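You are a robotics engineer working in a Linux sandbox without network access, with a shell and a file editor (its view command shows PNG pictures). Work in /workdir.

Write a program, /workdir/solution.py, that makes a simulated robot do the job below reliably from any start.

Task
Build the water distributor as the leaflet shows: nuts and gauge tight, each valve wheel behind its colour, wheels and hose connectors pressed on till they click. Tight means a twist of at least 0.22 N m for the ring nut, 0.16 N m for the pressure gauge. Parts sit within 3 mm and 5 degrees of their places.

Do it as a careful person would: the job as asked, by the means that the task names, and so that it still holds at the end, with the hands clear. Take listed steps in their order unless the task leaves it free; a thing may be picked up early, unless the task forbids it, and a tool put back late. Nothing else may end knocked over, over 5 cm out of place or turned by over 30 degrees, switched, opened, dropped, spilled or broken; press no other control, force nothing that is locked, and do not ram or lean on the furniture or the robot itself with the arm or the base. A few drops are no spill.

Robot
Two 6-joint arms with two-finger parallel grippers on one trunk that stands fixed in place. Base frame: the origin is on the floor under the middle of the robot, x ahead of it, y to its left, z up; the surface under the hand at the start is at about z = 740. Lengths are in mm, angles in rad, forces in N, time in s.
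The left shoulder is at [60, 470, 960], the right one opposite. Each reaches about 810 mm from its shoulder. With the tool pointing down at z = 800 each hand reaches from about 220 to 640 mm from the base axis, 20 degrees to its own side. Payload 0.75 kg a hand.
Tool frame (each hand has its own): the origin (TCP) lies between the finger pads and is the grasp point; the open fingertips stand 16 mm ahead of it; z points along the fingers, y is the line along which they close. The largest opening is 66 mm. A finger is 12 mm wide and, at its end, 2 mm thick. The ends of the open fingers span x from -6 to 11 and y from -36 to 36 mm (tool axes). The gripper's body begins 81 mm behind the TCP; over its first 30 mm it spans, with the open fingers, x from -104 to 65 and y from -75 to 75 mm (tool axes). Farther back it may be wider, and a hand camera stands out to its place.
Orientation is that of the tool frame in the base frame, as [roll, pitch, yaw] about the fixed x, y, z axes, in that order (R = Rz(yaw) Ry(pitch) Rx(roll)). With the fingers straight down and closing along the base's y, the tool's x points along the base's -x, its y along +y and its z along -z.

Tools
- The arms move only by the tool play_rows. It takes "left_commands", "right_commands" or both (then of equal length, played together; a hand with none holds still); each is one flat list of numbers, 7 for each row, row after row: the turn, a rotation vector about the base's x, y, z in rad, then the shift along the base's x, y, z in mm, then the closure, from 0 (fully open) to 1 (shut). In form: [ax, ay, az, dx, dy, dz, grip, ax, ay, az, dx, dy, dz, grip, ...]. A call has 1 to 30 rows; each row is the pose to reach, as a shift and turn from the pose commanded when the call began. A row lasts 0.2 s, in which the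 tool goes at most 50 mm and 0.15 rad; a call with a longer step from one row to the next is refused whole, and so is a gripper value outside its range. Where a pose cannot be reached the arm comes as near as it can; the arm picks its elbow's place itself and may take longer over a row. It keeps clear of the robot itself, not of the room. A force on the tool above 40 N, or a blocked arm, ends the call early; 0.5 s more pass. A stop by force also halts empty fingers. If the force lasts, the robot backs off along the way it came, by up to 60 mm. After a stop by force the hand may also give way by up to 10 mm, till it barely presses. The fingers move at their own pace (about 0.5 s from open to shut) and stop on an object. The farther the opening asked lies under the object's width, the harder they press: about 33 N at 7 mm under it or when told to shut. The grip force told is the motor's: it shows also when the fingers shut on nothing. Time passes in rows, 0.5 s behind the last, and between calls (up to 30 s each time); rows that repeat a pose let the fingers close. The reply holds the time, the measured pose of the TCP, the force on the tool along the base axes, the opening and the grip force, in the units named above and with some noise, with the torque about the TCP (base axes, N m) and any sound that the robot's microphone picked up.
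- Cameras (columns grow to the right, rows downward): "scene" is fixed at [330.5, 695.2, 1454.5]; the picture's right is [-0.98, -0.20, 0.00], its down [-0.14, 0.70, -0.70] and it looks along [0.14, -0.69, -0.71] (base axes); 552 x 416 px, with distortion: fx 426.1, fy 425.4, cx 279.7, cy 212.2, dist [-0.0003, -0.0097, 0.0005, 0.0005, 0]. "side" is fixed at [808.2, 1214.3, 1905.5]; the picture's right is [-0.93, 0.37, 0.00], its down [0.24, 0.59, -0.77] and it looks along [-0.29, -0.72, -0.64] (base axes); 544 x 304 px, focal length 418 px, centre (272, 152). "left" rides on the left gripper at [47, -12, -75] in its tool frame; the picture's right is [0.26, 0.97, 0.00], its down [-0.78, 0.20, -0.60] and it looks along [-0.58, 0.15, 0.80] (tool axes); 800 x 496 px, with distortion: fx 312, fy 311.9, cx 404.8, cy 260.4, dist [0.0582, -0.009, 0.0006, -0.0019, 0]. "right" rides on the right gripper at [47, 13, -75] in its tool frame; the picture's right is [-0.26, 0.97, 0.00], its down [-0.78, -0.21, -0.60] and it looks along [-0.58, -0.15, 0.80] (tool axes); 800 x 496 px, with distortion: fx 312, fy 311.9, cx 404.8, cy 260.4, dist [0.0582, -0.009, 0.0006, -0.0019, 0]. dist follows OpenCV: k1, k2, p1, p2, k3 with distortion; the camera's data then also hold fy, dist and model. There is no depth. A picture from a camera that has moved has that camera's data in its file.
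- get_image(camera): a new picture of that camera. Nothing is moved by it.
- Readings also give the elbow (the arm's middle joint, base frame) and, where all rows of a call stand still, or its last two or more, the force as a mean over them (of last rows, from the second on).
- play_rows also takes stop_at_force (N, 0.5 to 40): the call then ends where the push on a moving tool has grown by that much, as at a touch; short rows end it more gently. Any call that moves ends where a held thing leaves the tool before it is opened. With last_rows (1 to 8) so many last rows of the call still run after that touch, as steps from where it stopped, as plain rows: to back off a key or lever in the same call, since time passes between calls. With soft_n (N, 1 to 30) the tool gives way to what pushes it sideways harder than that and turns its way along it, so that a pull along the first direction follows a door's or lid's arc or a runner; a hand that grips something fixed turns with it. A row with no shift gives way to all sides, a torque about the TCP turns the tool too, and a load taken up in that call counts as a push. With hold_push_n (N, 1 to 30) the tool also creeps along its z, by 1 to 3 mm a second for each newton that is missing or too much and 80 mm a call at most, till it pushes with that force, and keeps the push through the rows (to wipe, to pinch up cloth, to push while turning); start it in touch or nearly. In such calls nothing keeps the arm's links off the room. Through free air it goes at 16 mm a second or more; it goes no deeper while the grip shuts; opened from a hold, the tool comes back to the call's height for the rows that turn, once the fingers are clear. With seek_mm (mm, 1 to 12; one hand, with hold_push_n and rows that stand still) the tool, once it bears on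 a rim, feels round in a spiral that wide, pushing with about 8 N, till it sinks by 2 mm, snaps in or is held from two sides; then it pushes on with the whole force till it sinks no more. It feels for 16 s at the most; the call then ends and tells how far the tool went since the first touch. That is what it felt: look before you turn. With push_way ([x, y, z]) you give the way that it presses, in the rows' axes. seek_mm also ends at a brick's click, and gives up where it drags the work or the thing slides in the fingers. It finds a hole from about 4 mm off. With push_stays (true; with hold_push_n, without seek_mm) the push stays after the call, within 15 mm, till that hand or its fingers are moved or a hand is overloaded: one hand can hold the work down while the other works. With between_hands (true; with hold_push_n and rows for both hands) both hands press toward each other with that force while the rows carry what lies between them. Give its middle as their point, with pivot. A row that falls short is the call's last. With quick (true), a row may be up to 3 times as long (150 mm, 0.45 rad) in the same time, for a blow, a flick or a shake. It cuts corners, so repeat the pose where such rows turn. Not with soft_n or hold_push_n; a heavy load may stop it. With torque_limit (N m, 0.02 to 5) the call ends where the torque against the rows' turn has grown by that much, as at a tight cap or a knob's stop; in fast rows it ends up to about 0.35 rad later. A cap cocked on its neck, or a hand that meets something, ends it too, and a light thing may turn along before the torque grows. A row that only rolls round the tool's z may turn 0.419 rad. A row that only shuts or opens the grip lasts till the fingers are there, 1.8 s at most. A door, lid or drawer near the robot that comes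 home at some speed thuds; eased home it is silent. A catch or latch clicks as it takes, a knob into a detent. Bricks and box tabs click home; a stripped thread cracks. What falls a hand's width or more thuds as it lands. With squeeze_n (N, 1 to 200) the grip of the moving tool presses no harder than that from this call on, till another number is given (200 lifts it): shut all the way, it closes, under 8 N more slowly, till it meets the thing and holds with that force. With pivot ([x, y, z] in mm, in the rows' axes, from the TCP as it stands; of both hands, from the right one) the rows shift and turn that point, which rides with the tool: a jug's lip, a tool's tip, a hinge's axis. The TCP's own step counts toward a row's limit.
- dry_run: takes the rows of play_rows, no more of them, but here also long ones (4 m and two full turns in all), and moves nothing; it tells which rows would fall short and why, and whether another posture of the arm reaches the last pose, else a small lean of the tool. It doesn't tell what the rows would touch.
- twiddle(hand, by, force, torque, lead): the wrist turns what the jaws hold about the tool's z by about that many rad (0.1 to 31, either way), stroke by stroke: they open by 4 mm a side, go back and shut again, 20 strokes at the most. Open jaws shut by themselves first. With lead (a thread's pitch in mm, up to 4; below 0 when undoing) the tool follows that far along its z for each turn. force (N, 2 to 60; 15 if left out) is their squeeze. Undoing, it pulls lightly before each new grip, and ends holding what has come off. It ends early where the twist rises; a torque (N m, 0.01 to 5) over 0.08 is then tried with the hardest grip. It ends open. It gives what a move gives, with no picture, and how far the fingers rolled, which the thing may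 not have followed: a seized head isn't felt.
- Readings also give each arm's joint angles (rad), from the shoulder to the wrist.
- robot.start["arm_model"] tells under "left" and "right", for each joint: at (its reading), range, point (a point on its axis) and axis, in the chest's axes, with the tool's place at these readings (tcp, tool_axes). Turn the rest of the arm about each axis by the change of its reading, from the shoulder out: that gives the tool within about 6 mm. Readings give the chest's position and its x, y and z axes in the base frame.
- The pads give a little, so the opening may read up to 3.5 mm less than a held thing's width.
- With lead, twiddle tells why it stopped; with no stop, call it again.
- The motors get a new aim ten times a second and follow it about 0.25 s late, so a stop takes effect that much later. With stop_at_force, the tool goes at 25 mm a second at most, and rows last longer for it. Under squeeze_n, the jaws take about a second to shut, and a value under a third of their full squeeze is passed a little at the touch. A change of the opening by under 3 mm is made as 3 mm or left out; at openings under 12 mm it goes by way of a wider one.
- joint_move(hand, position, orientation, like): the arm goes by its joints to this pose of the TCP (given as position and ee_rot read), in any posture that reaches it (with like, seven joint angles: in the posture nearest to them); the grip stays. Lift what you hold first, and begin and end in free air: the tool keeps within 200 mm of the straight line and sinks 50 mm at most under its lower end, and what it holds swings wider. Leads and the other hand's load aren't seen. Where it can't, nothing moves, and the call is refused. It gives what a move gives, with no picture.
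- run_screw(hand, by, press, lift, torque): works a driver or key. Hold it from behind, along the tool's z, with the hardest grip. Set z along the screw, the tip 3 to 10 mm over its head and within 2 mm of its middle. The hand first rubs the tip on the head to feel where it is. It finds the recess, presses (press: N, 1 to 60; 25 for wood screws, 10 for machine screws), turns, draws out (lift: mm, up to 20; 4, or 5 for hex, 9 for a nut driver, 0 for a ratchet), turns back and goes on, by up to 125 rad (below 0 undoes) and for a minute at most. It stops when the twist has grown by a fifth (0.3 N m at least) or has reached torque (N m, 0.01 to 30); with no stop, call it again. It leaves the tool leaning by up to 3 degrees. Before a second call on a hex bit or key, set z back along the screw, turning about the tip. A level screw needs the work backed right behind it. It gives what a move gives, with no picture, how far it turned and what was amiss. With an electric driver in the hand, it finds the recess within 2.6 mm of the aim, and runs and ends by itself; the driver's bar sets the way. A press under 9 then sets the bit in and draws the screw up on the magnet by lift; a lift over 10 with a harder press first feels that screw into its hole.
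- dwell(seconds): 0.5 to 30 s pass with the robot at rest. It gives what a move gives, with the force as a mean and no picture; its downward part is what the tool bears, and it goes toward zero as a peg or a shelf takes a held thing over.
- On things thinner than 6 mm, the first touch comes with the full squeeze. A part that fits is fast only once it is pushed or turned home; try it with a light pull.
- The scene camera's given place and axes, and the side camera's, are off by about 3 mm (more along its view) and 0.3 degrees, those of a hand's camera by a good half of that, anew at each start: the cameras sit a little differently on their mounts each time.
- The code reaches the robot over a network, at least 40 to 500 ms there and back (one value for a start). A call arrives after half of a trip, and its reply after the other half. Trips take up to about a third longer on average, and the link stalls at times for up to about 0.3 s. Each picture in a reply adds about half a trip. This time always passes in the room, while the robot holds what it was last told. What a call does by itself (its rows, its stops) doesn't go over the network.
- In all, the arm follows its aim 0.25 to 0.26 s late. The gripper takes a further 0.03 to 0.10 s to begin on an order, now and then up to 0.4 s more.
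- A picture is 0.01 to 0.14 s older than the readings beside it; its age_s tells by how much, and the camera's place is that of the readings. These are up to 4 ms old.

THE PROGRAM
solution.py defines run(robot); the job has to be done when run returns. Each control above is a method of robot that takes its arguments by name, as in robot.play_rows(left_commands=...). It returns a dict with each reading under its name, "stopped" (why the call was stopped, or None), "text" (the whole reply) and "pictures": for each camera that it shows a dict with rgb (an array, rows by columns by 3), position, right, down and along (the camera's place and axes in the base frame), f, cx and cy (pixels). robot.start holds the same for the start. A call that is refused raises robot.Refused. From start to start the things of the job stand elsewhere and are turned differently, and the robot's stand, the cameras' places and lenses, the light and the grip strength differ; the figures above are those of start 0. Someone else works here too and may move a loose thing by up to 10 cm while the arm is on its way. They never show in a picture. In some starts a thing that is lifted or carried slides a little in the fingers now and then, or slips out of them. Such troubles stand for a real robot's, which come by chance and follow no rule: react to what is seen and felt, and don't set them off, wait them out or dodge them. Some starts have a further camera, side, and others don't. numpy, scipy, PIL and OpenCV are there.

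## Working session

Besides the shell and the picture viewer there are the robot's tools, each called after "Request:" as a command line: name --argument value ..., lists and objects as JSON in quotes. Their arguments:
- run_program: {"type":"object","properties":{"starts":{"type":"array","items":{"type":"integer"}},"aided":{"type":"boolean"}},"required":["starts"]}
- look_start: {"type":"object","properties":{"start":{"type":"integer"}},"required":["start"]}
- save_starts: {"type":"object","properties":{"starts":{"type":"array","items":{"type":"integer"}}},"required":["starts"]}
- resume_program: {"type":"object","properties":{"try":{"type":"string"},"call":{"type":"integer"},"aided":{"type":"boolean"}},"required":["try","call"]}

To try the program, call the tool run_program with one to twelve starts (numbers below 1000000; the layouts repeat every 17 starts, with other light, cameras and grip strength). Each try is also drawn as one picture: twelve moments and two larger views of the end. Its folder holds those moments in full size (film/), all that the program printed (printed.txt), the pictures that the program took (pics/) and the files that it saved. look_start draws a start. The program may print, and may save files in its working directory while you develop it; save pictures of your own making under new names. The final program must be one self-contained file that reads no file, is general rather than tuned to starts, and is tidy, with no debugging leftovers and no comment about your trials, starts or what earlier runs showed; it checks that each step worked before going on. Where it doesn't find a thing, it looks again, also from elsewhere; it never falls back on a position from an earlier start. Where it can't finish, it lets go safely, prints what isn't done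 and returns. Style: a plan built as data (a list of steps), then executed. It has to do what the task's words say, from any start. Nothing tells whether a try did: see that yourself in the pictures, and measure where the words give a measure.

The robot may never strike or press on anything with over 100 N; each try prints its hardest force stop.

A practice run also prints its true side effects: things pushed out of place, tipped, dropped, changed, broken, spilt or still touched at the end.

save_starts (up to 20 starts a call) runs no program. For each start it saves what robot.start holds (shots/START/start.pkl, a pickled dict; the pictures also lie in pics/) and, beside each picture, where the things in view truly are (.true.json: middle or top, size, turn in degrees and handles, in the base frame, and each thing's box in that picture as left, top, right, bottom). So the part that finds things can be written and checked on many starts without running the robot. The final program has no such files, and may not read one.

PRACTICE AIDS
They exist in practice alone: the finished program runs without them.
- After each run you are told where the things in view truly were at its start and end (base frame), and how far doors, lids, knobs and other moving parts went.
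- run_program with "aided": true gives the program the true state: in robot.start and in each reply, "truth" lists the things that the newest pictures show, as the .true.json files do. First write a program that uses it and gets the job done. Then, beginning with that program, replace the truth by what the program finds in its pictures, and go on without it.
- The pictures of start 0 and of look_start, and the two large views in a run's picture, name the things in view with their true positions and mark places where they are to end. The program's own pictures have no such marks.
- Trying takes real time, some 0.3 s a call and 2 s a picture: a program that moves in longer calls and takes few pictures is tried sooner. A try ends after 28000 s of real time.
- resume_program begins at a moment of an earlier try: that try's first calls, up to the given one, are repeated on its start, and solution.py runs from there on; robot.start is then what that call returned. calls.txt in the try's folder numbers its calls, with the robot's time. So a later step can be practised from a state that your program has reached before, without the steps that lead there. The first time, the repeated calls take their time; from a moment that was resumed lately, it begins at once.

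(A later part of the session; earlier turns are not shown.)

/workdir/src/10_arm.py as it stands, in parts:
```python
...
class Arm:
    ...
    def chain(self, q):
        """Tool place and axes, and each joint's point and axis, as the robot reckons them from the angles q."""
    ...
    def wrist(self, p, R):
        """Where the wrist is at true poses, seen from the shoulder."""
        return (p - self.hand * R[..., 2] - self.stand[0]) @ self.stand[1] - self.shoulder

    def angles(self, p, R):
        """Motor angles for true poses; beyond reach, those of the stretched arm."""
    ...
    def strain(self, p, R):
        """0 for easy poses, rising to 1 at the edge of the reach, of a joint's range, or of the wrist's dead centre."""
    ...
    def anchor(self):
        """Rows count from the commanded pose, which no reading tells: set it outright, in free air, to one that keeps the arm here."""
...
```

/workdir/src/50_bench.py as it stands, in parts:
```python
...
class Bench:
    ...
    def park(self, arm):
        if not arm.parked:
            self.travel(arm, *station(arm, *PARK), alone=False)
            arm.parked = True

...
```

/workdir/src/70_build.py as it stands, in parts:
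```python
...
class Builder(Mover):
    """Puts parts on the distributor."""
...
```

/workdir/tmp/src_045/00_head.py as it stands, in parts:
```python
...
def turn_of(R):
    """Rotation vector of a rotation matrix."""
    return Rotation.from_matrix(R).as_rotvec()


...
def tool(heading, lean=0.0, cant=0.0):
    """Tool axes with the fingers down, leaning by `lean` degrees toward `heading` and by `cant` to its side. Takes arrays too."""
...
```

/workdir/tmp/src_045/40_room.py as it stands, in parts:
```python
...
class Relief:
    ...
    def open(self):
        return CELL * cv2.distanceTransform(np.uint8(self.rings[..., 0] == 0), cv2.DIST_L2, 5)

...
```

```bash
cd /workdir && cat src/70_build.py; cat dev/stress.py dev/why.sh dev/tracing.py
```

```text
# ---------------------------------------------------------------- putting parts on

TURNS = 3.0
FRICTION = 0.12


@dataclass(frozen=True, eq=False)
class Step:
    """A part and its seat. It meets the seat `lip` mm over home and, if it is within `play` mm, sinks on by more than `sinks` mm."""
    kind: str
    name: str
    seat: np.ndarray
    lip: float
    play: float
    sinks: float
    clicks: bool = False
    pitch: float = 0.0
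    twist: float = 0.0


class Builder(Mover):
    """Puts parts on the distributor."""

    def ways_at(self, step, height=None, width=None):
        """The ways to have a hand at a seat: strokes for a part that is screwed on; else those that leave the shoulder room to push."""
        seat, (grip, across) = self.base.at(step.seat), GRIPS[step.kind]
        relief = Relief(self.things(self.seated.get(step)), seat)
        if step.pitch:
            return strokes(self.arms, seat + grip * Z, across, relief)
        found = stances(self.arms, seat + (height or grip) * Z, across if width is None else width, relief)
        for arm, ways in zip(self.arms, found):
            ways["cost"] += (np.maximum(arm.angles(*grip_pose(ways))[..., 1] + 0.13 - arm.limits[1, 1], 0) / 0.03) ** 2
        return usable(found)

    def dab(self, arm, point, heading):
        """Lift the held part a little and lower its foot toward a point. Returns how far from it the foot ends."""
        arm.play([arm.hold.upright(point + z * Z, heading) for z in (13, 13, 10, 6, 2, 0)])
        return arm.hold.check() - point

    def sink(self, arm, heading, level, goal):
        """If the held part has got under a level, lower it with a light push while it follows. Returns where its foot is."""
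        foot = arm.hold.where()
        while goal < foot[2] < level - 0.9:
            level = foot[2]
            arm.play([arm.hold.upright(foot - z * Z, heading) for z in (2, 4.5)], force=(-9 if level < goal + 1 else -3) * Z)
            foot = arm.hold.where()
        return foot

    def find_lip(self, arm, step, heading):
        """Trim the aim in the air over a seat. Returns the height of the seat's lip, by touch where the part sinks but little."""
        lip = self.base.at(step.seat) + step.lip * Z
        for gain in (0.5, 0.35):
            miss = self.dab(arm, lip + 7 * Z, heading)
            if miss[2] > 6:
                raise Trouble(f"something is in the way of the {step.kind}")
            arm.learn(gain * miss)
        if step.sinks < 4:
            return lip[2] - 5.5 + self.dab(arm, lip + 5.5 * (tool(heading)[:, 1] - Z), heading)[2]
        return lip[2]

    def engage(self, arm, step, heading):
        """Dab the part at its seat till it goes on, each time where the seat is then likeliest to be. Returns its home there."""
        grid = np.stack(np.meshgrid(*[np.arange(-5, 5.01, 0.25)] * 2, [0.0]), -1)[:, :, 0]
        belief = np.exp(-0.5 * dot(grid, grid) / 1.2 ** 2)
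        for _ in range(3):
            seat = self.base.at(step.seat)
            lip = level = self.find_lip(arm, step, heading)
            rims = [lip]
            for _ in range(10):
                aim = seat + grid.reshape(-1, 3)[ndimage.gaussian_filter(belief, 4).argmax()]
                miss = self.dab(arm, np.r_[aim[:2], level - 5.5], heading)
                goal = np.percentile(rims, 60) - step.sinks
                foot = self.sink(arm, heading, level, goal)
                if norm((foot - seat)[:2]) > 6:
                    break
                if foot[2] < goal:
                    return np.r_[foot[:2], lip - step.lip]
                rims += [foot[2]] * int(-1.6 < foot[2] - lip < 3.5)
                level = foot[2] if foot[2] < lip - 3.5 else np.percentile(rims, 60)
                arm.learn(miss * [0.2, 0.2, 0])
                belief *= 1 - 0.9 / (1 + np.exp((np.linalg.norm((grid + seat - foot)[..., :2], axis=-1) - step.play) / 0.2))
            arm.play([arm.hold.upright(np.r_[foot[:2], z], heading) for z in np.linspace(foot[2] + 4, lip + 25, 6)], rest=2)
            self.sight_seat(self.measure(arm))
        raise Trouble(f"the {step.kind} does not go on")

    def push(self, arm, p, R):
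        """Press down toward a pose, harder and harder, till something clicks or gives no more. Returns the way that is left."""
        for force in (4, 9, 13, 17, 20, 23, 26, 29, 32):
            if arm.clicked or arm.pose()[0][2] < p[2] - 4 or arm.read("ft_force")[2] > 32:
                break
            if arm.play([(p + max(arm.pose()[0][2] - p[2] - 3, -1) * Z, R)], force=-force * Z)["stopped"]:
                break
        return arm.pose()[0][2] - p[2]

    def press_top(self, step, part):
        """Press a part home with the tips of the shut fingers. Returns the arm and how far the part stays over home."""
        top = part.solids[0].z.max()
        ways = self.ways_at(step, top + 7, 0)
        way = ways[ways["cost"].argmin()]
        arm, view = self.hover(way)
        self.follow_base(view)
        R = tool(way["heading"], way["lean"])
        p = self.base.at(step.seat) + top * Z - R @ [np.clip(2.5 + way["lean"], -3, 8), 0, 16]
        arm.fingers(0)
        self.descend(arm, p + (step.lip + 3) * Z, R)
        arm.clicked = False
        arm.play([(p + z * Z, R) for z in np.linspace(step.lip + 3, 0, 6)])
        proud = self.push(arm, p, R)
        arm.play([arm.pose()])
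        return arm, proud

    def inspect(self, arm, step, part):
        """Lift the hand off a part, and see that the part is on its seat."""
        self.rise(arm)
        arm.fingers(OPENING)
        view = self.look(arm)
        part.p, part.R = self.base.at(step.seat), np.eye(3)
        self.follow_base(view)
        if self.evidence(step, view) <= 0:
            raise Trouble(f"the {step.kind} is not on its seat")

    def press(self, step, arm, way, home):
        """Press a part home: first in the grip that brought it, then from above."""
        part, fast = self.seated[step], False
        if arm:
            proud = self.push(arm, *arm.hold.upright(home, way["heading"]))
            if not step.clicks and proud > 7:
                self.loose.append(self.seated.pop(step))
                raise Trouble(f"the {step.kind} does not slide in")
            self.let_go(arm)
            fast = arm.clicked
            if not step.clicks and proud < 0.7 and self.pinch(arm, GRIPS[step.kind][1]):
                self.let_go(arm)
                fast = True
            self.inspect(arm, step, part)
        for _ in range(3):
            if fast:
                return
            arm, proud = self.press_top(step, part)
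            fast = arm.clicked or abs(proud) < 2
            self.inspect(arm, step, part)
            if proud < -4 and not fast:
                break
        if not fast:
            raise Trouble(f"the {step.kind} does not go home")

    def orbit(self, step, pose, degrees):
        """A pose that is turned clockwise round a seat."""
        axis, spin = self.base.at(step.seat), turn(-rad(degrees) * Z)
        return axis + spin @ (pose[0] - axis), spin @ pose[1]

    def stroke(self, arm, step, sweep):
        """Turn the gripped part along its thread. Tells whether it went freely."""
        p, R = arm.pose()
        poses = [self.orbit(step, (p - step.pitch * a / 360 * Z, R), a) for a in np.r_[2, np.arange(6.5, sweep - 2, 6.5), sweep]]
        stopped = arm.play(poses, force=-2 * Z, torque_limit=0.3)["stopped"]
        if stopped and "torque" not in stopped:
            raise Trouble(f"the turning was stopped ({stopped})")
        return not stopped

    def tighten(self, arm, step, sweep):
        """Turn the gripped part a few degrees at a time. Tells whether the twist has got well over what is asked."""
        pose, degrees, twists = arm.pose(), 0, [0.0]
        while degrees < sweep + 6 * (twists[-1] > 0.1):
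            degrees += 2 if twists[-1] > 0.1 else 4
            arm.play([self.orbit(step, pose, degrees)], force=-2 * Z, rest=2)
            twists.append(arm.read("ft_torque")[2] - FRICTION)
            if min(twists[-2] + 0.05, twists[-1]) > step.twist + 0.12 or min(twists[-6:]) > step.twist + 0.03:
                return True
        return False

    def screw(self, step, arm, way, home):
        """Screw a part on stroke by stroke, the last ones slowly, till the twist has risen."""
        part, (grip, width) = self.seated[step], GRIPS[step.kind]
        ways = self.ways_at(step)
        best = ways[ways["cost"].argmin()]
        turned, free = part.notes.get("turned", 0.0), True

        def start(way):
            return grip_pose(way, self.base.at(step.seat) + (grip + step.pitch * max(TURNS - turned / 360, 0)) * Z)

        if arm:
            arm.play([arm.hold.upright(home + (TURNS * step.pitch - 1) * Z, way["heading"])], force=-2 * Z)
        while turned < 360 * (TURNS + 1.5):
            if not arm:
                way = best
                arm, view = self.hover(way)
                self.follow_base(view)
                arm.fingers(width + GAP)
                self.descend(arm, *start(way))
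            if not arm.hold and not self.pinch(arm, width):
                raise Trouble(f"the fingers miss the {step.kind}")
            left, before = 360 * TURNS - 45 - turned, arm.pose()[1]
            if free and left > 15:
                free = self.stroke(arm, step, min(way["sweep"], left))
            elif self.tighten(arm, step, way["sweep"] if free else 24):
                break
            else:
                free = True
            went = -np.degrees(turn_of(arm.pose()[1] @ before.T)[2])
            part.notes["turned"] = turned = turned + went
            self.let_go(arm)
            if way["cost"] > best["cost"] + 0.7:
                self.rise(arm)
                arm = None
            else:
                back = [self.orbit(step, start(way), a) for a in [went, *np.arange(went - 3, 4, -7), 3, 1, 0, 0]]
                arm.play([(p + min(3 * (len(back) - 1 - i), 8) * Z, R) for i, (p, R) in enumerate(back)])
                arm.settle(*start(way))
        else:
            raise Trouble(f"the {step.kind} does not get tight")
        self.let_go(arm)
        self.inspect(arm, step, part)

    def put_on(self, step):
        arm = way = home = None
        if step not in self.seated:
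            if not any(part.kind == "connector" for part in self.seated.values()):
                self.make_room(step.kind)
            arm, way = self.fetch([part for part in self.loose if part.kind == step.kind], self.ways_at(step))
            arm.clicked = False
            home = self.engage(arm, step, way["heading"])
            self.loose.remove(arm.hold.part)
            self.seated[step] = arm.hold.part
        (self.screw if step.pitch else self.press)(step, arm, way, home)
        self.seated[step].done = True

    def clear_hands(self):
        """Leave what is on its seat, set down what is not, and lift the fingers clear."""
        for arm in self.arms:
            if arm.hold and arm.hold.lost:
                arm.hold = None
            if not arm.parked and (not arm.hold or arm.hold.part not in self.loose):
                self.let_go(arm)
            if not arm.parked and arm.pose()[0][2] < TABLE + 110:
                self.rise(arm)
            if arm.hold:
                self.carry(arm, self.rest_places(arm.hold.part.kind, Relief(self.things(arm.hold.part))))

    def recover(self, step):
        """Free the hands and look at everything anew, also whether a part is on the step's seat."""
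        for arm in self.arms:
            arm.mishaps += [arm.pose()] * (not arm.parked)
        self.clear_hands()
        self.seated.setdefault(step, Thing(step.kind, self.base.at(step.seat), np.eye(3)))
        self.look_round(self.survey())

    def achieve(self, step, refusal, tries=6):
        """Do a step; after a mishap, look again and go on from what is seen."""
        for attempt in range(tries):
            try:
                if attempt:
                    self.recover(step)
                return self.put_on(step)
            except (Trouble, refusal) as trouble:
                print(f"{step.name}: {trouble}")
        raise Trouble(f"{step.name} failed {tries} times")
"""Practice only: scatter parts by dropping them, to test finding and gripping them in odd poses."""
from tracing import *
import tracing
def scatter(B,seed,share=1.0,near=0.0):
    rng=np.random.default_rng(seed)
    for part in list(B.loose):
        if rng.random()>share: continue
        ways=grasps(B.arms,part,Relief(B.things(part)))
        if not len(ways): continue
        way=ways[ways['cost'].argmin()]
        try:
            arm=B.pick(part,way)
            if not arm: continue
            for _ in range(200):
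                if rng.random()<near: pt=B.base.at([rng.uniform(-170,170),rng.uniform(-85,85),rng.uniform(95,115)])
                else:
                    pt=np.r_[part.p[:2]*.9+.1*np.array([450,part.p[1]])+rng.uniform(-15,15,2),TABLE+rng.uniform(55,85)]
                R=tool(way['heading']+rng.uniform(-30,30),np.clip(way['lean']+rng.choice([-1,1])*rng.uniform(20,70),-55,55)); p=pt-R@PAD
                if arm.strain(p,R)<.8 and Relief(B.things(part)).clearance(p[None],R[None],np.vstack([hand_points(66),arm.hold.points()]))[0]>10: B.travel(arm,p,R); break
            arm.fingers(OPENING); arm.hold=None; B.loose.remove(part); B.rise(arm)
        except Trouble as e: tracing.log('scatter',e); B.clear_hands()
    for a in B.arms: B.park(a)
def truths(views):
    T=[]
    for tr in views:
        for t in tr or []:
            if not any(t['name']==u['name'] and norm(np.array(t['centre'])-u['centre'])<6 for u in T): T.append(t)
    return [t for t in T if 'distributor' not in t['name'] and 'block' not in t['name']]
def compare(B,T,out=print):
    mine=B.loose+list(B.seated.values()); used=set()
    for t in T:
        c=[(norm(np.array(t['centre'])-p.middle),i) for i,p in enumerate(mine) if p.kind.split()[0] in t['name']]
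        d,i=min(c,default=(99,0))
        if d>14: out('MISSED',t['name'],t['centre'],t['tilt'])
        else:
            used.add(i)
            if abs(angle(mine[i].axis,Z)-t['tilt'])>8: out('TILT',t['name'],t['centre'],t['tilt'],short(mine[i]))
    for i,p in enumerate(mine):
        if i not in used: out('FALSE',short(p))
    out('tilts',[(t['name'].split()[-1][:3],t['tilt']) for t in T if t['tilt']>5])
def stress(robot,share=1.0,near=0.0,build=True):
    install(robot); B=Builder(robot); B.set_up(); scatter(B,int(robot.start['left_position'][0]*10),share,near)
    n=CUR['n']; snap(B,'scattered'); B.look_round(B.survey()); snap(B,'surveyed')
    compare(B,truths([e['truth'] for e in list(stream('views.pkl'))[n:]]))
    if not build: return
    failed=[]
    for st in plan(B.base.notes['tags']):
        if any(norm((st.seat-f.seat)[:2])<1 for f in failed): continue
        try: B.achieve(st,robot.Refused,3)
        except Trouble as e: failed.append(st); B.clear_hands()
    print('failed',[s.name for s in failed]); snap(B,'end')
#!/bin/bash
# why.sh RUN REGEX BEFORE [K]: compact lines before the K-th matching trouble
n=$(grep -n "^! put_on.*$2" /workdir/runs/$1*/out.txt | sed -n "${4:-1}p" | cut -d: -f1)
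head -$n /workdir/runs/$1*/out.txt | grep -v -e '> measure' -e '< fetch' -e '^SNAP' -e '^  *! ' -e '> find_lip' -e '> evidence' | tail -$3 | sed -E 's/ +/ /g; s/\[ /[/g; s/ \]/]/g; s/\. / /g; s/\.\]/]/g; s/-0 /0 /g; s/ T \[[^ ]+ [^ ]+ ([^ ]+)\]//' | cut -c1-200
"""Logging, snapshots and resume for development runs."""
import sys; sys.path.insert(0,'/workdir/dev')
import lib
from lib import *
import traceback,zlib
OUT=None; CUR={}
def log(*a): print(*a,file=OUT)
def short(x):
    if isinstance(x,Arm): return x.side[0].upper()
    if isinstance(x,Step): return x.name
    if isinstance(x,Thing): return '%s%s t%.0f'%(x.kind,np.round(x.p,1),angle(x.axis,Z))
    if isinstance(x,np.void): return '<%s %s h%.0f l%.0f s%.0f sw%.0f r%d c%.1f/%.1f>'%('LR'[x['arm']],np.round(x['point']),x['heading'],x['lean'],x['slant'],x['sweep'],x['rest'],x['cost'],x['total'])
    if isinstance(x,np.ndarray): return str(np.round(x,1)) if x.shape==(3,) and x.dtype==float else '[%d]'%len(x)
    if isinstance(x,(tuple,list)): return '('+' '.join(short(y) for y in x[:4])+')'
    if isinstance(x,(float,np.floating)): return '%.2f'%x
    if isinstance(x,(int,str,bool,np.bool_,type(None))): return str(x)
    return type(x).__name__
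def truth_near(part):
    T=CUR.get('truth') or []; key=part.kind.split()[0]
    c=sorted((norm(np.array(t['centre'])-part.middle),t['centre'],t['tilt']) for t in T if key in t['name'])
    return 'TRUE %s tilt %s (off %s)'%(c[0][1],c[0][2],np.round(np.array(c[0][1])-part.middle,1)) if c and c[0][0]<40 else ''
def wrap(cls,name):
    old=getattr(cls,name)
    def f(s,*a,**k):
        d=CUR.get('d',0); log(' '*d+'> '+name,*[short(x) for x in a]); CUR['d']=d+1
        if name=='put_on': CUR['step']=a[0]; snap(s,a[0].name)
        try: r=old(s,*a,**k)
        except Trouble as e: log(' '*d+'! '+name,e); raise
        finally: CUR['d']=d
        if r is not None and not isinstance(r,(View,Arm)): log(' '*d+'< '+name,short(r))
        if name=='measure' and r: h=a[0].hold; log(' '*d+'  pinch',h.pinch,'slant %.1f'%h.slant,'tilt %.1f'%angle(h.part.axis,Z),truth_near(h.part))
        if name=='inspect': log(' '*d+'  seated',truth_near(a[2]))
        if name=='take_stock': log('  stock',len(s.loose),' '.join(short(t) for t in s.things()))
        return r
    setattr(cls,name,f)
def frozen(B):
    rb=[a.robot for a in B.arms]; st=B.arms[0].state; st.pop('pictures',None)
    for a in B.arms: a.robot=None
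    fp=[(t,t.notes.pop('footprint')) for t in B.things() if 'footprint' in t.notes]
    out=zlib.compress(pickle.dumps(B),1)
    for t,f in fp: t.notes['footprint']=f
    for a,r in zip(B.arms,rb): a.robot=r
    return out
def thaw(b): return pickle.loads(zlib.decompress(b))
def snap(B,tag):
    st=B.arms[0].state
    with open('snaps.pkl','ab') as f: pickle.dump((st['clock'],tag,frozen(B)),f)
    log('SNAP',tag,st['clock'],'cpu %.0f'%time.process_time())
def stream(path):
    with open(path,'rb') as f:
        while True:
            try: yield pickle.load(f)
            except EOFError: return
def restore(robot,run,clock=None):
    t=robot.start['clock'] if clock is None else clock
    S=min(stream('/workdir/runs/%s/snaps.pkl'%run),key=lambda s:abs(s[0]-t)); B=thaw(S[2]); log('resume',run,S[1],S[0],t)
    for a in B.arms: a.robot=robot; a.trim=getattr(a,'trim',np.zeros(6)); a.clicked=False; a.anchored=getattr(a,'anchored',False); a.mishaps=getattr(a,'mishaps',[])
    for t in B.loose+list(B.seated.values()): t.solids=SHAPES[t.kind]
    if robot: B.arms[0].state.update(robot.start)
    return B
def install(robot):
    global OUT
    OUT=open('out.txt','w',buffering=1)
    if 'arm_model' in robot.start: pickle.dump(robot.start,open('start.pkl','wb'))
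    for cls,names in ((Bench,'survey take_stock level evidence'),(Hands,'pick measure carry set_down fetch'),(Builder,'engage find_lip push press_top inspect stroke tighten put_on recover')):
        for n in names.split(): wrap(cls,n)
    for n in 'drag'.split(): wrap(Mover,n)
    oldcall=Arm.call
    def call(a,name,**k):
        r=oldcall(a,name,**k); B=CUR.get('B'); st=CUR.get('step'); d=' '*CUR.get('d',0)
        if name=='get_image':
            CUR['truth']=r.get('truth'); pic={x:y for x,y in r['pictures'][a.side].items() if x!='rgb'}
            with open('views.pkl','ab') as f: pickle.dump(dict(cam=a.side,pic=pic,truth=r.get('truth'),read={x:y for x,y in a.state.items() if x not in('pictures','text','truth','arm_model')},
                cal=(a.offsets,a.mount,a.stand,a.tint),things=[(t.kind,t.p,t.R) for t in B.things()] if B else None,hold=a.hold and (a.hold.part.kind,a.hold.p,a.hold.R),why=[sys._getframe(i).f_code.co_name for i in(2,3)],step=st and st.name,B=B and B.base and sys._getframe(2).f_code.co_name!='survey' and frozen(B)),f)
            os.makedirs('keep',exist_ok=True); cv2.imwrite('keep/%03d.png'%CUR.get('n',0),r['pictures'][a.side]['rgb'][...,::-1])
            CUR['n']=CUR.get('n',0)+1; log(d+'. pic',CUR['n']-1,a.side,extra(r) if 'heard' in r['text'] else '')
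        else:
            p,R=a.pose(); w=p+R@(a.hold.p if a.hold else PAD)
            if st and B.base and norm((w-B.base.at(st.seat))[:2])<15: w='seat'+str(np.round(w-B.base.at(st.seat),1))
            else: w=np.round(w,1)
            n=len(k.get(a.side+'_commands',[]))//7
            log(d+'. %.0f %s%d'%(a.state['clock'],a.side[0].upper(),n),w,'h%.1f l%.1f'%(np.degrees(np.arctan2(-R[0,1],R[1,1])),np.degrees(np.arcsin(R[2,0]))*-1),'F',np.round(a.read('ft_force')),'T',a.read('ft_torque'),'w%.1f'%a.width,extra(r)[:160])
        return r
    Arm.call=call
    oldsum=lib.summit
    def summit_(m,*a):
        r=oldsum(m,*a); log(' '*CUR.get('d',0)+'  summit',sys._getframe(2).f_code.co_name,np.round(r[0],1),'m%.2f bg%.2f'%(r[1],np.median(m))); return r
    lib.summit=summit_
    oldinit=Bench.__init__
    def init(s,robot): oldinit(s,robot); CUR['B']=s
    Bench.__init__=init

def finish(B,first=None,last=None,tries=2):
    """Run the plan on from a set-up or restored builder."""
    CUR['B']=B; steps=plan(B.base.notes['tags']); names={s.name:s for s in steps}
    B.seated={names[s.name]:p for s,p in B.seated.items()}
    try:
        for st in steps:
            if first and st.name!=first: continue
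            first=None
            if not (st in B.seated and B.seated[st].done): B.achieve(st,B.arms[0].robot.Refused,tries)
            if st.name==last: break
    except Trouble as e: print('STOP',e)
    except Exception: log(traceback.format_exc()); print('CRASH',traceback.format_exc()[-300:])
    snap(B,'end')
    try:
        B.clear_hands()
        for a in B.arms: B.park(a)
    except Trouble as e: print('clear',e)
    print('done',sum(p.done for p in B.seated.values()),'cpu %.0f'%time.process_time())
```

```bash
cd /workdir && cat src/30_fit.py src/35_find.py; sed -n 1,95p src/20_view.py
```

```text
# ---------------------------------------------------------------- fitting shapes to pictures


def sample(picture, pixels):
    """Smoothed colours of a picture at fractional pixels of shape (n, m, 2)."""
    pixels = np.clip(pixels, 0, np.array(picture.shape[1::-1]) - 1)
    low, high = np.maximum(pixels.min((0, 1)).astype(int) - 3, 0), pixels.max((0, 1)).astype(int) + 5
    patch = cv2.GaussianBlur(picture[low[1]:high[1], low[0]:high[0]].astype(np.float32), (0, 0), 0.7)
    return cv2.remap(patch, (pixels - low).astype(np.float32), None, cv2.INTER_LINEAR, borderMode=cv2.BORDER_REPLICATE)


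def visible_edges(view, thing, others, creases=False):
    """Points on a thing's outline (or on its creases too) that a view shows, the directions across them, and the size of a pixel there."""
    eye = (view.C - thing.p) @ thing.R
    gap = max(1.2, norm(thing.middle - view.C) / 90)
    points, tangents = (np.vstack(part) @ thing.R.T for part in zip(*(solid.edges(eye, gap) for solid in thing.solids)))
    points += thing.p
    keep = view.shows(points)
    points, across = points[keep], unit(np.cross(tangents[keep], points[keep] - view.C))
    depth = np.linalg.norm(points - view.C, axis=1)
    far, stuff, _ = cast([thing] + others, view.C, unit(np.r_[points - 0.12 * across, points + 0.12 * across] - view.C))
    far, stuff = far.reshape(2, -1), stuff.reshape(2, -1)
    keep = far.min(0) > depth - 1.5 if creases else (far.min(0) > depth - 3.5) & (stuff[0] != stuff[1])
    return points[keep], across[keep], depth[keep] / view.K[0, 0]


def edge_profiles(view, thing, others, steps):
    """The visible edges of a thing, and how strong an edge the picture shows at these steps across them."""
    points, across, pixel = visible_edges(view, thing, others)
    if len(points) < 5:
        return None
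    colours = sample(view.rgb, view.project(points[:, None] + across[:, None] * steps[:, None]))
    strength = np.linalg.norm(np.gradient(colours, steps, axis=1), axis=2) * pixel[:, None]
    strength = np.minimum(strength, 60) ** 3
    return points, across, pixel, strength / (strength.max(1, keepdims=True) + 8 ** 3)


def fit(thing, views, others, spread, frame=np.eye(3), reaches=(6, 2.5)):
    """Move a thing till its edges lie on those in the pictures. `spread`: how far it may shift and turn along the frame's axes."""
    stiffness = np.diag(np.r_[spread[:3], rad(spread[3:])] ** -2.0)
    moved = np.zeros(6)
    for reach in reaches:
        steps = np.linspace(-reach, reach, 41)
        found = [f for f in (edge_profiles(view, thing, others, steps) for view in views) if f]
        if not found:
            return 0.0
        points, across, pixel, strength = (np.concatenate(part) for part in zip(*found))
        middle = thing.middle
        J, x = np.c_[across @ frame, np.cross(points - middle, across) @ frame], np.zeros(6)
        for width in np.geomspace(reach / 2, 0.5, 14):
            near = strength * np.exp(-0.5 * ((steps - (J @ x)[:, None]) / np.maximum(width, pixel)[:, None]) ** 2)
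            weight = near.max(1) / np.maximum(pixel, 0.4) ** 2 / 4
            x = np.linalg.solve(J.T * weight @ J + stiffness, J.T * weight @ (near @ steps / (near.sum(1) + 1e-9)) - stiffness @ moved)
        moved += x
        spin = turn(frame @ x[3:])
        thing.p, thing.R = middle + spin @ (thing.p - middle) + frame @ x[:3], spin @ thing.R
    return float(np.mean(near.max(1) > 0.3))


def some_edges(view, thing, others, count=350):
    """At most that many points on the edges of a thing that a view shows, and the edges' directions there."""
    points, across, _ = visible_edges(view, thing, others, creases=True)
    chosen = np.linspace(0, len(points) - 1, min(count, len(points))).astype(int)
    return points[chosen], np.cross(across[chosen], unit(points[chosen] - view.C))


def edge_match(view, points, tangents, shifts):
    """For each of these shifts of some edges: how well the picture shows edges that run like them."""
    if len(points) < 12:
        return np.zeros(shifts.shape[:-1])
    lens = view.R @ view.K.T
    places, runs = (points - view.C) @ lens, tangents @ lens
    run = runs[:, :2] - places[:, :2] * runs[:, 2:] / places[:, 2:]
    twice = np.float32(2 * np.arctan2(run[:, 1], run[:, 0]))
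    u, v, depth = np.float32(places.T)[:, None] + np.float32(shifts.reshape(-1, 3) @ lens).T[..., None]
    grain = cv2.remap(view.grain, u / depth, v / depth, cv2.INTER_LINEAR)
    along = grain[..., 1] * np.cos(twice) + grain[..., 2] * np.sin(twice)
    sharp = np.maximum(np.sqrt(np.abs(grain[..., 0] - along)) - np.sqrt(np.abs(grain[..., 0] + along)), 0)
    return (sharp / (sharp + 1.5)).mean(1).reshape(shifts.shape[:-1])


def summit(match, axes, spreads):
    """The middle and the height of the best peak in a table of matches; those far out, by these spreads, count a little less."""
    grids = np.meshgrid(*axes, indexing="ij")
    rated = match * (1 - 0.03 * sum(np.log1p((grid / spread) ** 2) for grid, spread in zip(grids, spreads))) + 1e-9
    peaks = ndimage.label(rated >= 0.95 * rated.max(), np.ones((3,) * len(axes)))[0]
    weights = (rated - 0.94 * rated.max()) * (peaks == peaks.flat[rated.argmax()])
    return [np.average(grid, weights=weights) for grid in grids], float(match.flat[rated.argmax()])


def locate(thing, view, others, reach, yaws):
    """The level shift and turn of a thing that a view bears out best: its place and axes, and the match (None if it is not in view)."""
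    points, tangents = some_edges(view, thing, others)
    if len(points) < 40:
        return thing.p, thing.R, None
    middle, steps = np.average(points, 0, dot(points - view.C, points - view.C) ** -1), np.arange(-reach, reach + 0.1, 0.5)
    shifts = steps[:, None, None] * X + steps[:, None] * Y
    match = np.array([edge_match(view, middle + (points - middle) @ spin.T, tangents @ spin.T, shifts) for spin in map(turn, rad(yaws)[:, None] * Z)])
    (yaw, x, y), best = summit(match, (yaws, steps, steps), (max(max(yaws), 1) / 6, 1.5, 1.5))
    spin = turn(rad(yaw) * Z)
    return middle + [x, y, 0] + spin @ (thing.p - middle), spin @ thing.R, best


# ---------------------------------------------------------------- finding things

MISTAKEN = {TOP: [OTHER], BRASS: [WOOD, OTHER, YELLOW], GREEN: [BLACK], BLACK: [STEEL], WHITE: [TOP, STEEL], RED: [OTHER],
            YELLOW: [BRASS, WOOD], STEEL: [BLACK, WHITE], WOOD: [BRASS, TOP, OTHER, BLACK]}
ODDS = np.log([[0.8 if seen == real else 0.12 if seen in MISTAKEN.get(real, []) else 0.015 for seen in range(12)] for real in range(12)])
ODDS[WHITE, TOP] = ODDS[BRASS, WOOD] = ODDS[BLACK, STEEL] = np.log(0.4)
PLAUSIBLE = ODDS > -3
TILTS = {"insert": (0, 104), "nut": (0, 90, 180), "gauge": (0, 90, 180, 50), "connector": (0, 94, 180),
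         **{f"{name} wheel": (0, 90, 180) for name in COLOURS}}
STEP = 4.0
GRID = np.stack(np.broadcast_arrays(*np.mgrid[190:880:STEP, -660:660:STEP], TABLE), -1)


def best_views(views, point, others, count):
    """The views that show a place best: near, unhidden and from different sides."""
    around = point + 12 * np.array([[0, 0, 0], X, -X, Y, -Y])
    rated = []
    for view in views:
        clear, far = view.shows(around), np.linalg.norm(around - view.C, axis=1)
        if clear.sum() >= 3 and far[0] < 620:
            clear &= cast(others, view.C, unit(around - view.C))[0] > far - 20
            rated += [[clear.mean() ** 2 / far[0], view, unit(point - view.C)]] * int(clear.sum() >= 3)
    chosen = []
    while rated and len(chosen) < count:
        _, view, sight = rated.pop(int(np.argmax([r[0] for r in rated])))
        chosen.append(view)
        for r in rated:
            r[0] *= min(1.0, 0.3 + angle(sight, r[2]) / 50)
    return chosen


class Patch:
    """What some views show around a place, and what they would show with only the other things there."""

    def __init__(self, views, point, radius, others):
        disc = np.mgrid[-1:1:27j, -1:1:27j].reshape(2, -1).T
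        disc = radius * disc[np.hypot(*disc.T) <= 1]
        self.sights = []
        for view in views:
            points = point + disc @ align(Z, view.C - point)[:, :2].T
            seen = view.stuff_at(points)
            rays, seen = unit(points - view.C)[seen != HIDDEN], seen[seen != HIDDEN]
            far, stuff, _ = cast(others, view.C, rays)
            self.sights.append((view.C, rays, seen, far, np.where(stuff == HIDDEN, ODDS[WHITE, seen], ODDS[stuff, seen])))

    def weigh(self, thing):
        """How much better the views are explained with the thing, and on what share of it they agree with it."""
        gain, agree = 0.0, [np.zeros(1)]
        for origin, rays, seen, behind, odds in self.sights:
            far, stuff, index = cast([thing], origin, rays)
            met = (index == 0) & (far < behind)
            gain += (ODDS[stuff, seen] - odds)[met].sum()
            agree.append(PLAUSIBLE[stuff, seen][met])
        return gain / max(len(self.sights), 1), float(np.concatenate(agree).mean())

    def centre(self, thing):
        """Slide a thing to where it explains the views best."""
        for shift in (4 * X, 4 * Y, 3 * X, 3 * Y, 1.5 * X, 1.5 * Y):
            thing.p = max((thing.p + k * shift for k in (0, 1, -1)), key=lambda p: self.weigh(Thing(thing.kind, p, thing.R))[0])


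def share_maps(views, height, judge):
    """For each place at a height over the table and each question: the share of the views that say yes, and how many can tell."""
    points = (GRID + height * Z).reshape(-1, 3)
    votes = np.zeros((2, 2, len(points)))
    for view in views:
        near = np.flatnonzero(np.linalg.norm(points - view.C, axis=1) < 600)
        seen = view.stuff_at(points[near])
        near, seen = near[seen != HIDDEN], seen[seen != HIDDEN]
        for k, (says, can) in enumerate(judge(view, points[near], seen)):
            votes[k, 0, near] += says & can
            votes[k, 1, near] += can
    return [(yes / np.maximum(count, 1.5), count) for yes, count in votes.reshape(2, 2, *GRID.shape[:2])]


def odd_maps(views, known):
    """Where the views show something that is neither the table nor a known thing: with and without white, which may be glare."""
    def judge(view, points, seen):
        far, stuff, _ = cast(known, view.C, unit(points - view.C))
        odd, can = ~PLAUSIBLE[stuff, seen], (stuff != HIDDEN) & (far > np.linalg.norm(points - view.C, axis=1))
        return (odd, can), (odd & (seen != WHITE), can)
    return share_maps(views, 12, judge)


def find_by_section(thing, views, known, height, stuffs, unlevel=0.02):
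    """Place a big thing where its cross-section at a height matches the views best. Returns the share of its edges seen."""
    share = share_maps(views, height, lambda view, points, seen: [(np.isin(seen, stuffs), True)])[0][0].astype(np.float32)
    points = np.stack(np.broadcast_arrays(*np.mgrid[-52:53, -52:53] * STEP, height), -1)
    section = np.float32(thing.distance(thing.p + points.reshape(-1, 3) @ thing.R.T) < 0).reshape(points.shape[:2])
    section -= ndimage.gaussian_filter(section, 4)
    matches = []
    for yaw in range(0, 360, 2):
        kernel = cv2.warpAffine(section, cv2.getRotationMatrix2D((52, 52), yaw, 1), section.shape)
        _, score, _, (column, row) = cv2.minMaxLoc(cv2.filter2D(share, -1, kernel, borderType=cv2.BORDER_CONSTANT))
        matches.append((score, yaw, row, column))
    _, yaw, row, column = max(matches)
    R, fits = turn(rad(yaw) * Z), []
    for thing.p, thing.R in [(thing.p, thing.R)] + [(GRID[row, column] + side * R[:, 1], R) for side in (0, -7, 7)]:
        near = {view: 0 for along in (-0.7, 0, 0.7) for view in best_views(views, thing.at([along * thing.solids[0].size, 0, height]), known, 3)}
        share = fit(thing, list(near), known, [8, 8, 3 * unlevel, 0.4 * unlevel, 0.4 * unlevel, 2], thing.R, (8, 4, 2.5))
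        fits.append((share, thing.p, thing.R))
    share, thing.p, thing.R = max(fits, key=lambda f: f[0])
    return share


def find_distributor(views, known):
    """The distributor, with the colours of its tags; None if it is not seen."""
    thing = Thing("distributor", np.zeros(3), np.eye(3), distributor_shape([WHITE] * 4))
    if find_by_section(thing, views, known, 33, [GREEN, BRASS], unlevel=1) < 0.6:
        return None
    tags = np.array([[thing.at([u + du, -49 + dv, 8]) for du in (-14, 0, 14) for dv in (-4, 4)] for u in OUTLETS])
    seen = np.concatenate([view.stuff_at(tags) for view in views], 1)
    order = max(itertools.permutations(COLOURS), key=lambda names: sum((row == COLOURS[n]).sum() for row, n in zip(seen, names)))
    thing.solids, thing.notes["tags"] = distributor_shape([COLOURS[name] for name in order]), order
    return thing


def find_rack(views, known):
    thing = Thing("rack", np.zeros(3), np.eye(3))
    return thing if find_by_section(thing, views, known, 14, [WOOD]) > 0.5 else None


def find_leaflet(points, views):
    """The leaning white board that carries most of the points seen; None if there is none."""
    points = points[(points[:, 2] > TABLE + 25) & (points[:, 0] > 450)]
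    if len(points) < 30:
        return None
    a, b, c = points[np.random.default_rng(0).integers(len(points), size=(3, 300))]
    normals = unit(np.cross(b - a, c - a))
    on = (np.abs(dot(points - a[:, None], normals[:, None])) < 4) & (np.abs(np.abs(normals[:, 2:]) - 0.5) < 0.3)
    points = points[on[on.sum(1).argmax()]]
    if len(points) < 30:
        return None
    middle = points.mean(0)
    normal = np.linalg.svd(points - middle, full_matrices=False)[2][2]
    normal = normal * np.sign(normal[2])
    across = unit(np.cross(Z, normal))
    R = np.stack([across, np.cross(normal, across), normal], 1)
    foot = middle + (TABLE - middle[2]) / R[2, 1] * R[:, 1]
    sheet = np.stack(np.broadcast_arrays(*np.mgrid[-360:360:4, 10:300:6], 0), -1) @ R.T + foot
    seen = np.array([view.stuff_at(sheet) for view in views])
    white = (seen == WHITE).sum((0, 2)) / np.maximum((seen != HIDDEN).sum((0, 2)), 1)
    centre = 4 * np.convolve(white, np.ones(106), "same").argmax() - 362
    return Thing("leaflet", foot + centre * across, R, [Block((-219, 219), (-4, 315), (-10, 2), HIDDEN, False)])


def resting(kind, point, tilt=0, heading=0):
    """A part that rests with its middle over a point, its top tilted toward a heading."""
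    part = Thing(kind, np.zeros(3), turn(rad(heading) * Z) @ turn(rad(tilt) * Y))
    part.p = point - np.r_[part.middle[:2], part.lowest]
    return part


def refit(part, views, others, shift=5.0, rise=0.4):
    """Fit a part that rests on something. Returns the share of its edges that the views show."""
    lying = abs(part.axis[2]) < 0.9
    frame = turn(np.arctan2(part.axis[1], part.axis[0]) * Z)
    return fit(part, views, others, [shift, shift, rise + 0.6 * lying, 0.01, 0.01 + 2.5 * lying, 0.01 + 14 * lying], frame, (8, 4, 2.5))


def identify(views, point, others, rise):
    """The part that best explains what the views show over a point; None if none does."""
    views = best_views(views, point + 14 * Z, others, 4)
    patch = Patch(views, point + 18 * Z, 42, others)
    kinds = sorted(TILTS, key=lambda kind: -max(patch.weigh(resting(kind, point, tilt, heading))[0]
                                                for tilt, heading in ((0, 0), (180, 0), (90, 0), (90, 90), (90, 180), (90, 270))))[:3]
    guesses = [max(((patch.weigh(part)[0], part) for part in
                    (resting(kind, point, tilt, heading) for heading in range(0, 360, 30 if tilt % 180 else 360))), key=lambda g: g[0])
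               for kind in kinds for tilt in TILTS[kind]]
    guesses.sort(key=lambda g: -g[0])
    found = []
    for gain, part in guesses[:4]:
        if gain > 0.65 * guesses[0][0] - 25 and len(views) >= 2:
            patch.centre(part)
            edges = refit(part, views, others, rise=rise)
            gain, agree = patch.weigh(part)
            part.notes.update(edges=edges, agree=agree)
            if edges > 0.5 and agree > min(0.7, 1.45 - edges) and gain > 15 and abs(part.lowest - point[2]) < 2.5 + rise:
                found.append((gain * edges * (1 + 0.1 * part.axis[2]), part))
    return max(found, key=lambda f: f[0], default=(0, None))[1]


def blobs(odd, count):
    """The middles of the spots that stand out of a map, the clearest first."""
    sharp = ndimage.gaussian_filter(odd, 1.6)
    peak = sharp - ndimage.gaussian_filter(odd, 9)
    seeds = np.argwhere((peak == ndimage.maximum_filter(peak, 7)) & (peak > 0.2) & (sharp > 0.3) & (count >= 2))
    for seed in sorted(map(tuple, seeds), key=lambda seed: -peak[seed])[:35]:
        point = GRID[seed]
        for _ in range(3):
            weight = np.maximum(odd - 0.6 * sharp[seed], 0) * (np.linalg.norm(GRID - point, axis=2) < 24)
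            point = np.average(GRID.reshape(-1, 3), 0, weight.ravel() + 1e-12)
        yield point


def find_parts(views, known, rise=0.4):
    """All parts that the views show besides the known things, and the map of places seen to be free."""
    maps, parts, tried = odd_maps(views, known), [], [np.zeros(3)]
    for point in itertools.chain(*(blobs(*layer) for layer in maps)):
        if np.linalg.norm(tried - point, axis=1).min() > 3 and all(thing.distance(point[None] + 12 * Z)[0] > 6 for thing in known + parts):
            tried.append(point)
            floor = point + 99 * Z - cast(known[:1], point + 99 * Z, -Z[None])[0] * Z
            parts += filter(None, [identify(views, floor if floor[2] < TABLE + 9 else point, known + parts, rise)])
    return parts, (ndimage.gaussian_filter(maps[1][0], 1.6) < 0.4) & (maps[1][1] >= 2)
# ---------------------------------------------------------------- pictures and calibration


LOOKS = {TOP: [0.0, 0.0, 1.0, 0.012, 0.012, 0.26], BRASS: [0.145, 0.2, 0.6, 0.05, 0.045, 0.33], GREEN: [-0.15, 0.125, 0.3, 0.06, 0.045, 0.18],
         BLACK: [0.0, -0.035, 0.14, 0.02, 0.025, 0.14], WHITE: [-0.016, -0.03, 1.4, 0.012, 0.013, 0.2], RED: [0.53, 0.01, 0.85, 0.09, 0.025, 0.22],
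         BLUE: [-0.1, -0.31, 0.9, 0.025, 0.07, 0.27], YELLOW: [0.05, 0.3, 1.15, 0.03, 0.025, 0.17], STEEL: [-0.02, -0.042, 0.7, 0.013, 0.014, 0.25],
         WOOD: [0.065, 0.095, 1.0, 0.02, 0.025, 0.25], OTHER: [0.12, 0.02, 0.5, 0.06, 0.03, 0.3]}


def stuff_of(colours):
    """The likeliest stuff for colours that are given as shares of the table's. LOOKS: redness, yellowness, lightness, their spreads."""
    r, g, b = np.moveaxis(colours.astype(np.float32), -1, 0)
    light, total = np.maximum(np.maximum(r, g), b), r + g + b + 0.25
    traits = (r - g) / total, (g - b) / total + 0.025 * (light - 1), light
    odds = [np.prod(look[3:]) * (1 + sum(((t - m) / s) ** 2 for t, m, s in zip(traits, look, look[3:])) / 5) ** 4 for look in LOOKS.values()]
    return np.array(list(LOOKS), np.uint8)[np.argmin(odds, 0)]


class View:
    """A hand camera's picture, with the camera's true place."""

    def __init__(self, arm, picture):
        self.arm, self.rgb, self.width = arm, picture["rgb"], arm.width
        self.K = np.array([[picture["f"], 0, picture["cx"]], [0, picture.get("fy", picture["f"]), picture["cy"]], [0, 0, 1.0]])
        self.dist = np.array(picture.get("dist", np.zeros(5)), float)
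        self.q = arm.motors()
        p, R = arm.chain(self.q)[:2]
        axes = Rotation.from_matrix(np.array([picture[k] for k in ("right", "down", "along")]).T).as_matrix()
        self.seat = R.T @ (picture["position"] - p), R.T @ axes
        self.locate()
        self.free = self.clear(4)

    def locate(self):
        arm = self.arm
        self.p, self.tool = arm.place(self.q)
        self.C = self.p + self.tool @ (self.seat[0] + arm.mount[3:])
        self.R = self.tool @ turn(arm.mount[:3]) @ self.seat[1]

    def stuff(self):
        """What each pixel shows, at half size."""
        return stuff_of(cv2.GaussianBlur(self.rgb, (0, 0), 0.9)[::2, ::2] / self.arm.tint)

    def grain(self):
        """The undistorted picture's edges: their strength, and its shares along the rows and along the diagonal."""
        smooth = np.sqrt(cv2.GaussianBlur(cv2.undistort(self.rgb, self.K, self.dist).astype(np.float32), (0, 0), 0.6))
        dx, dy = (cv2.Sobel(smooth, -1, k, 1 - k, ksize=1) for k in (1, 0))
        free = cv2.erode(cv2.undistort(np.uint8(self.free), self.K, self.dist), np.ones((5, 5)))
        return np.stack([dot(dx, dx) + dot(dy, dy), dot(dx, dx) - dot(dy, dy), 2 * dot(dx, dy)], -1) * free[..., None] / 2

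    def stuff_at(self, points):
        """What the picture shows at these points; HIDDEN where it does not show them."""
        u, v = np.moveaxis(np.round(self.project(points)).astype(int), -1, 0)
        height, width = self.free.shape
        inside = (u > 3) & (v > 3) & (u < width - 4) & (v < height - 4)
        u, v = u * inside, v * inside
        return np.where(inside & self.free[v, u], self.stuff[v // 2, u // 2], HIDDEN)

    def project(self, points):
        """Pixels of points; those behind the camera or far outside its field land off the picture."""
        c = (points - self.C) @ self.R
        depth = np.maximum(c[..., 2], 1e-3)
        x, y = np.clip(c[..., 0] / depth, -9, 9), np.clip(c[..., 1] / depth, -9, 9)
        k1, k2, p1, p2 = self.dist[:4]
        r = np.minimum(x * x + y * y, 3.0)
        gain = 1 + k1 * r + k2 * r * r
        u = x * gain + 2 * p1 * x * y + p2 * (r + 2 * x * x)
        v = y * gain + p1 * (r + 2 * y * y) + 2 * p2 * x * y
        pixels = np.stack([u * self.K[0, 0] + self.K[0, 2], v * self.K[1, 1] + self.K[1, 2]], -1)
        return np.where(c[..., 2:] > 5, pixels, -1e4)

    def flat(self, pixels):
        """Pixels as undistorted coordinates at unit depth."""
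        return cv2.undistortPoints(np.asarray(pixels, float).reshape(-1, 1, 2), self.K, self.dist)[:, 0]

    def rays(self, pixels):
        flat = self.flat(pixels)
        return unit(np.c_[flat, np.ones(len(flat))] @ self.R.T)

    def shows(self, points):
        return self.stuff_at(points) != HIDDEN

    def clear(self, margin):
        """Mask of the pixels that are that many pixels clear of the hand's own fingers."""
        mask = np.ones(self.rgb.shape[:2], np.uint8)
        for hull in finger_hulls(self.width):
            pixels = self.project(self.p + with_edges(hull, 5) @ self.tool.T)
            cv2.fillConvexPoly(mask, cv2.convexHull(pixels[pixels[:, 0] > -9000].astype(np.int32)), 0)
        return cv2.erode(mask, cv2.getStructuringElement(cv2.MORPH_ELLIPSE, (2 * margin + 1,) * 2)) > 0


def skew(v):
    return np.cross(v[..., None, :], -np.eye(3))
```

```bash
cd /workdir && cat > solution.py <<'EOF'
import sys; sys.path.insert(0,'/workdir/dev')
from lib import *
def run(robot):
    B=Builder(robot); rng=np.random.default_rng(0); out=[]; f=open('out.txt','w')
    for a in B.arms: B.park(a)
    for a in B.arms:
        a.anchor(); p0,R0=a.chain(a.aim)[:2]; n=0
        while n<350:
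            R=tool(rng.uniform(0,360),rng.uniform(-60,60),rng.uniform(-10,10)); p=np.array([rng.uniform(180,400),np.sign(a.shoulder[1])*rng.uniform(-200,560),rng.uniform(750,860)])
            if a.strain(p,R)>0.93: continue
            if (p+BODY@R.T)[:,0].min()>215 and a.wrist(p,R)[0]>190: continue
            n+=1; q=a.angles(p,R); rows=[]
            for s in np.linspace(0,1,7)[1:]:
                p1,R1=a.chain(a.aim+(q-a.aim)*s)[:2]; rows+=[*turn_of(R1@R0.T),*(p1-p0),0]
            try: r=robot.dry_run(**{a.side+'_commands':[float(v) for v in rows]}); t=r['text']
            except robot.Refused as e: t='REFUSED '+str(e)
            out.append((a.side,p,R,t)); print(a.side,np.round(p),repr(t),file=f)
    pickle.dump(out,open('dry.pkl','wb')); pickle.dump(robot.start,open('start.pkl','wb'))
EOF
cat dev/lib.py | head -30
```

```text
import glob,sys,pickle,time,os
for _f in sorted(glob.glob('/workdir/src/*.py')):
    exec(compile(open(_f).read(),_f,'exec'))
np.set_printoptions(precision=2,suppress=True,linewidth=200)
def extra(r):
    return ' | '.join(l for l in r['text'].split('\n') if not l.startswith(('clock','left_','right_','chest','left joints','right joints')))
class Rig:
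    def __init__(s,robot,cal=None,resume=None):
        sys.stdout=open('out.txt','w',buffering=1)
        if 'arm_model' not in robot.start:
            st=pickle.load(open(os.path.dirname(cal)+'/start.pkl','rb')); robot.start['arm_model']=st['arm_model']; print('no arm model',list(robot.start))
        s.robot=robot; s.state=dict(robot.start); s.arms=[Arm(robot,h,s.state) for h in('left','right')]; s.log=[]; s.truth=robot.start.get('truth')
        pickle.dump(robot.start,open('start.pkl','wb'))
        if cal:
            C=pickle.load(open(cal,'rb')); pickle.dump(C,open('cal.pkl','wb'))
            for a,(o,m) in zip(s.arms,C): a.offsets,a.mount=o,m
        for a in s.arms: a.closure=1.0 if a.read('gripper_force')>3 else max(0,1-a.width/66)
        s.T=load_things(os.path.dirname(cal)) if cal else []; s.snaps={}
        if resume:
            s.snaps=pickle.load(open('/workdir/runs/%s/snaps.pkl'%resume,'rb')); t=s.state['clock']
            k=min(s.snaps,key=lambda k:abs(k-t)); print('resume at',t,k); aa,s.T=pickle.loads(s.snaps[k]); s.snaps={j:v for j,v in s.snaps.items() if j<=k}
            for a,d in zip(s.arms,aa): a.aim,a.closure,a.held=d
        old=Arm.call
        def call(a,name,**kw):
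            r=old(a,name,**kw); s.snap(); return r
        Arm.call=call
    def snap(s):
        s.snaps[s.state['clock']]=pickle.dumps(([(a.aim,a.closure,a.held) for a in s.arms],s.T)); pickle.dump(s.snaps,open('snaps.pkl','wb'))
    def pic(s,a,tag=''):
        c=a if isinstance(a,str) else a.side
```

Request:
run_program --starts '[5]' --aided true

```text
start 5: the program ran to its end; ended at 336 s after 706 calls; force stops 0; side effects: none; picture: runs/051_start5/film.png
truly, at the start (base frame, mm): water distributor middle [444.0, 48.0, 767.0], turned -91.0 degrees; valve insert middle [429.0, 484.0, 761.0], turned 47.0 degrees; valve insert middle [567.0, 24.0, 761.0], turned 123.0 degrees; valve insert middle [265.0, 235.0, 761.0], turned 138.0 degrees; valve insert middle [427.0, 263.0, 761.0], turned 41.0 degrees; ring nut middle [313.0, 19.0, 747.0], turned 46.0 degrees; ring nut middle [296.0, -45.0, 747.0], turned -83.0 degrees; ring nut middle [399.0, -173.0, 747.0], turned -109.0 degrees; ring nut middle [305.0, -141.0, 747.0], turned -57.0 degrees; pressure gauge middle [298.0, 315.0, 755.0], turned -59.0 degrees; red valve wheel middle [500.0, 386.0, 749.0], turned -59.0 degrees; blue valve wheel middle [373.0, 304.0, 749.0], turned 6.0 degrees; yellow valve wheel middle [519.0, 287.0, 749.0], turned -117.0 degrees; white valve wheel middle [309.0, 389.0, 749.0], turned -74.0 degrees; hose connector middle [550.0, -69.0, 762.0], turned -85.0 degrees; hose connector middle [361.0, -295.0, 762.0], turned -74.0 degrees
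truly, at the end (base frame, mm): water distributor middle [444.0, 48.0, 767.0], turned -91.0 degrees; valve insert middle [429.0, 484.0, 761.0], turned 47.0 degrees; valve insert middle [567.0, 24.0, 761.0], turned 123.0 degrees; valve insert middle [265.0, 235.0, 761.0], turned 138.0 degrees; valve insert middle [427.0, 263.0, 761.0], turned 41.0 degrees; ring nut middle [313.0, 19.0, 747.0], turned 46.0 degrees; ring nut middle [296.0, -45.0, 747.0], turned -83.0 degrees; ring nut middle [399.0, -173.0, 747.0], turned -109.0 degrees; ring nut middle [305.0, -141.0, 747.0], turned -57.0 degrees; pressure gauge middle [298.0, 315.0, 755.0], turned -59.0 degrees; red valve wheel middle [500.0, 386.0, 749.0], turned -59.0 degrees; blue valve wheel middle [373.0, 304.0, 749.0], turned 6.0 degrees; yellow valve wheel middle [519.0, 287.0, 749.0], turned -117.0 degrees; white valve wheel middle [309.0, 389.0, 749.0], turned -74.0 degrees; hose connector middle [550.0, -69.0, 762.0], turned -85.0 degrees; hose connector middle [361.0, -295.0, 762.0], turned -74.0 degrees
```

```bash
cd /workdir; sed -E 's/^[^]]*\] //; s/[-0-9.]+/N/g' runs/051_start5/out.txt | cut -c1-330 | sort | uniq -c | sort -rn | head -8; grep body runs/051_start5/out.txt | head -3 | cut -c1-500
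```

```text
    453 'every row is in reach'
     47 "left hand would fall short: row N (row N: the arm would meet the robot's body; short by N mm and N rad; no clear posture reaches the last pose from here)"
     42 "right hand would fall short: row N (row N: the arm would meet the robot's body; short by N mm and N rad; no clear posture reaches the last pose from here)"
     37 "left hand would fall short: row N (row N: the arm would meet the robot's body; short by N mm and N rad; no clear posture reaches the last pose from here; it does with the tool turned by [N, N, N] rad about the base axes)"
     33 "right hand would fall short: row N (row N: the arm would meet the robot's body; short by N mm and N rad; no clear posture reaches the last pose from here; it does with the tool turned by [N, N, N] rad about the base axes)"
     25 'right hand would fall short: row N (row N: joint N at its end (N is at the shoulder); short by N mm and N rad; another posture of the arm reaches the last pose)'
     23 'left hand would fall short: row N (row N: joint N at its end (N is at the shoulder); short by N mm and N rad; another posture of the arm reaches the last pose)'
      6 "right hand would fall short: row N, N (row N: the arm would meet the robot's body; short by N mm and N rad; no clear posture reaches the last pose from here)"
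left [193.  89. 797.] "left hand would fall short: row 6 (row 6: the arm would meet the robot's body; short by 21.0 mm and 0.035 rad; no clear posture reaches the last pose from here)"
left [196. 180. 832.] "left hand would fall short: row 6 (row 6: the arm would meet the robot's body; short by 18.0 mm and 0.157 rad; no clear posture reaches the last pose from here)"
left [196. -13. 813.] "left hand would fall short: row 6 (row 6: the arm would meet the robot's body; short by 42.0 mm and 0.122 rad; no clear posture reaches the last pose from here)"
```

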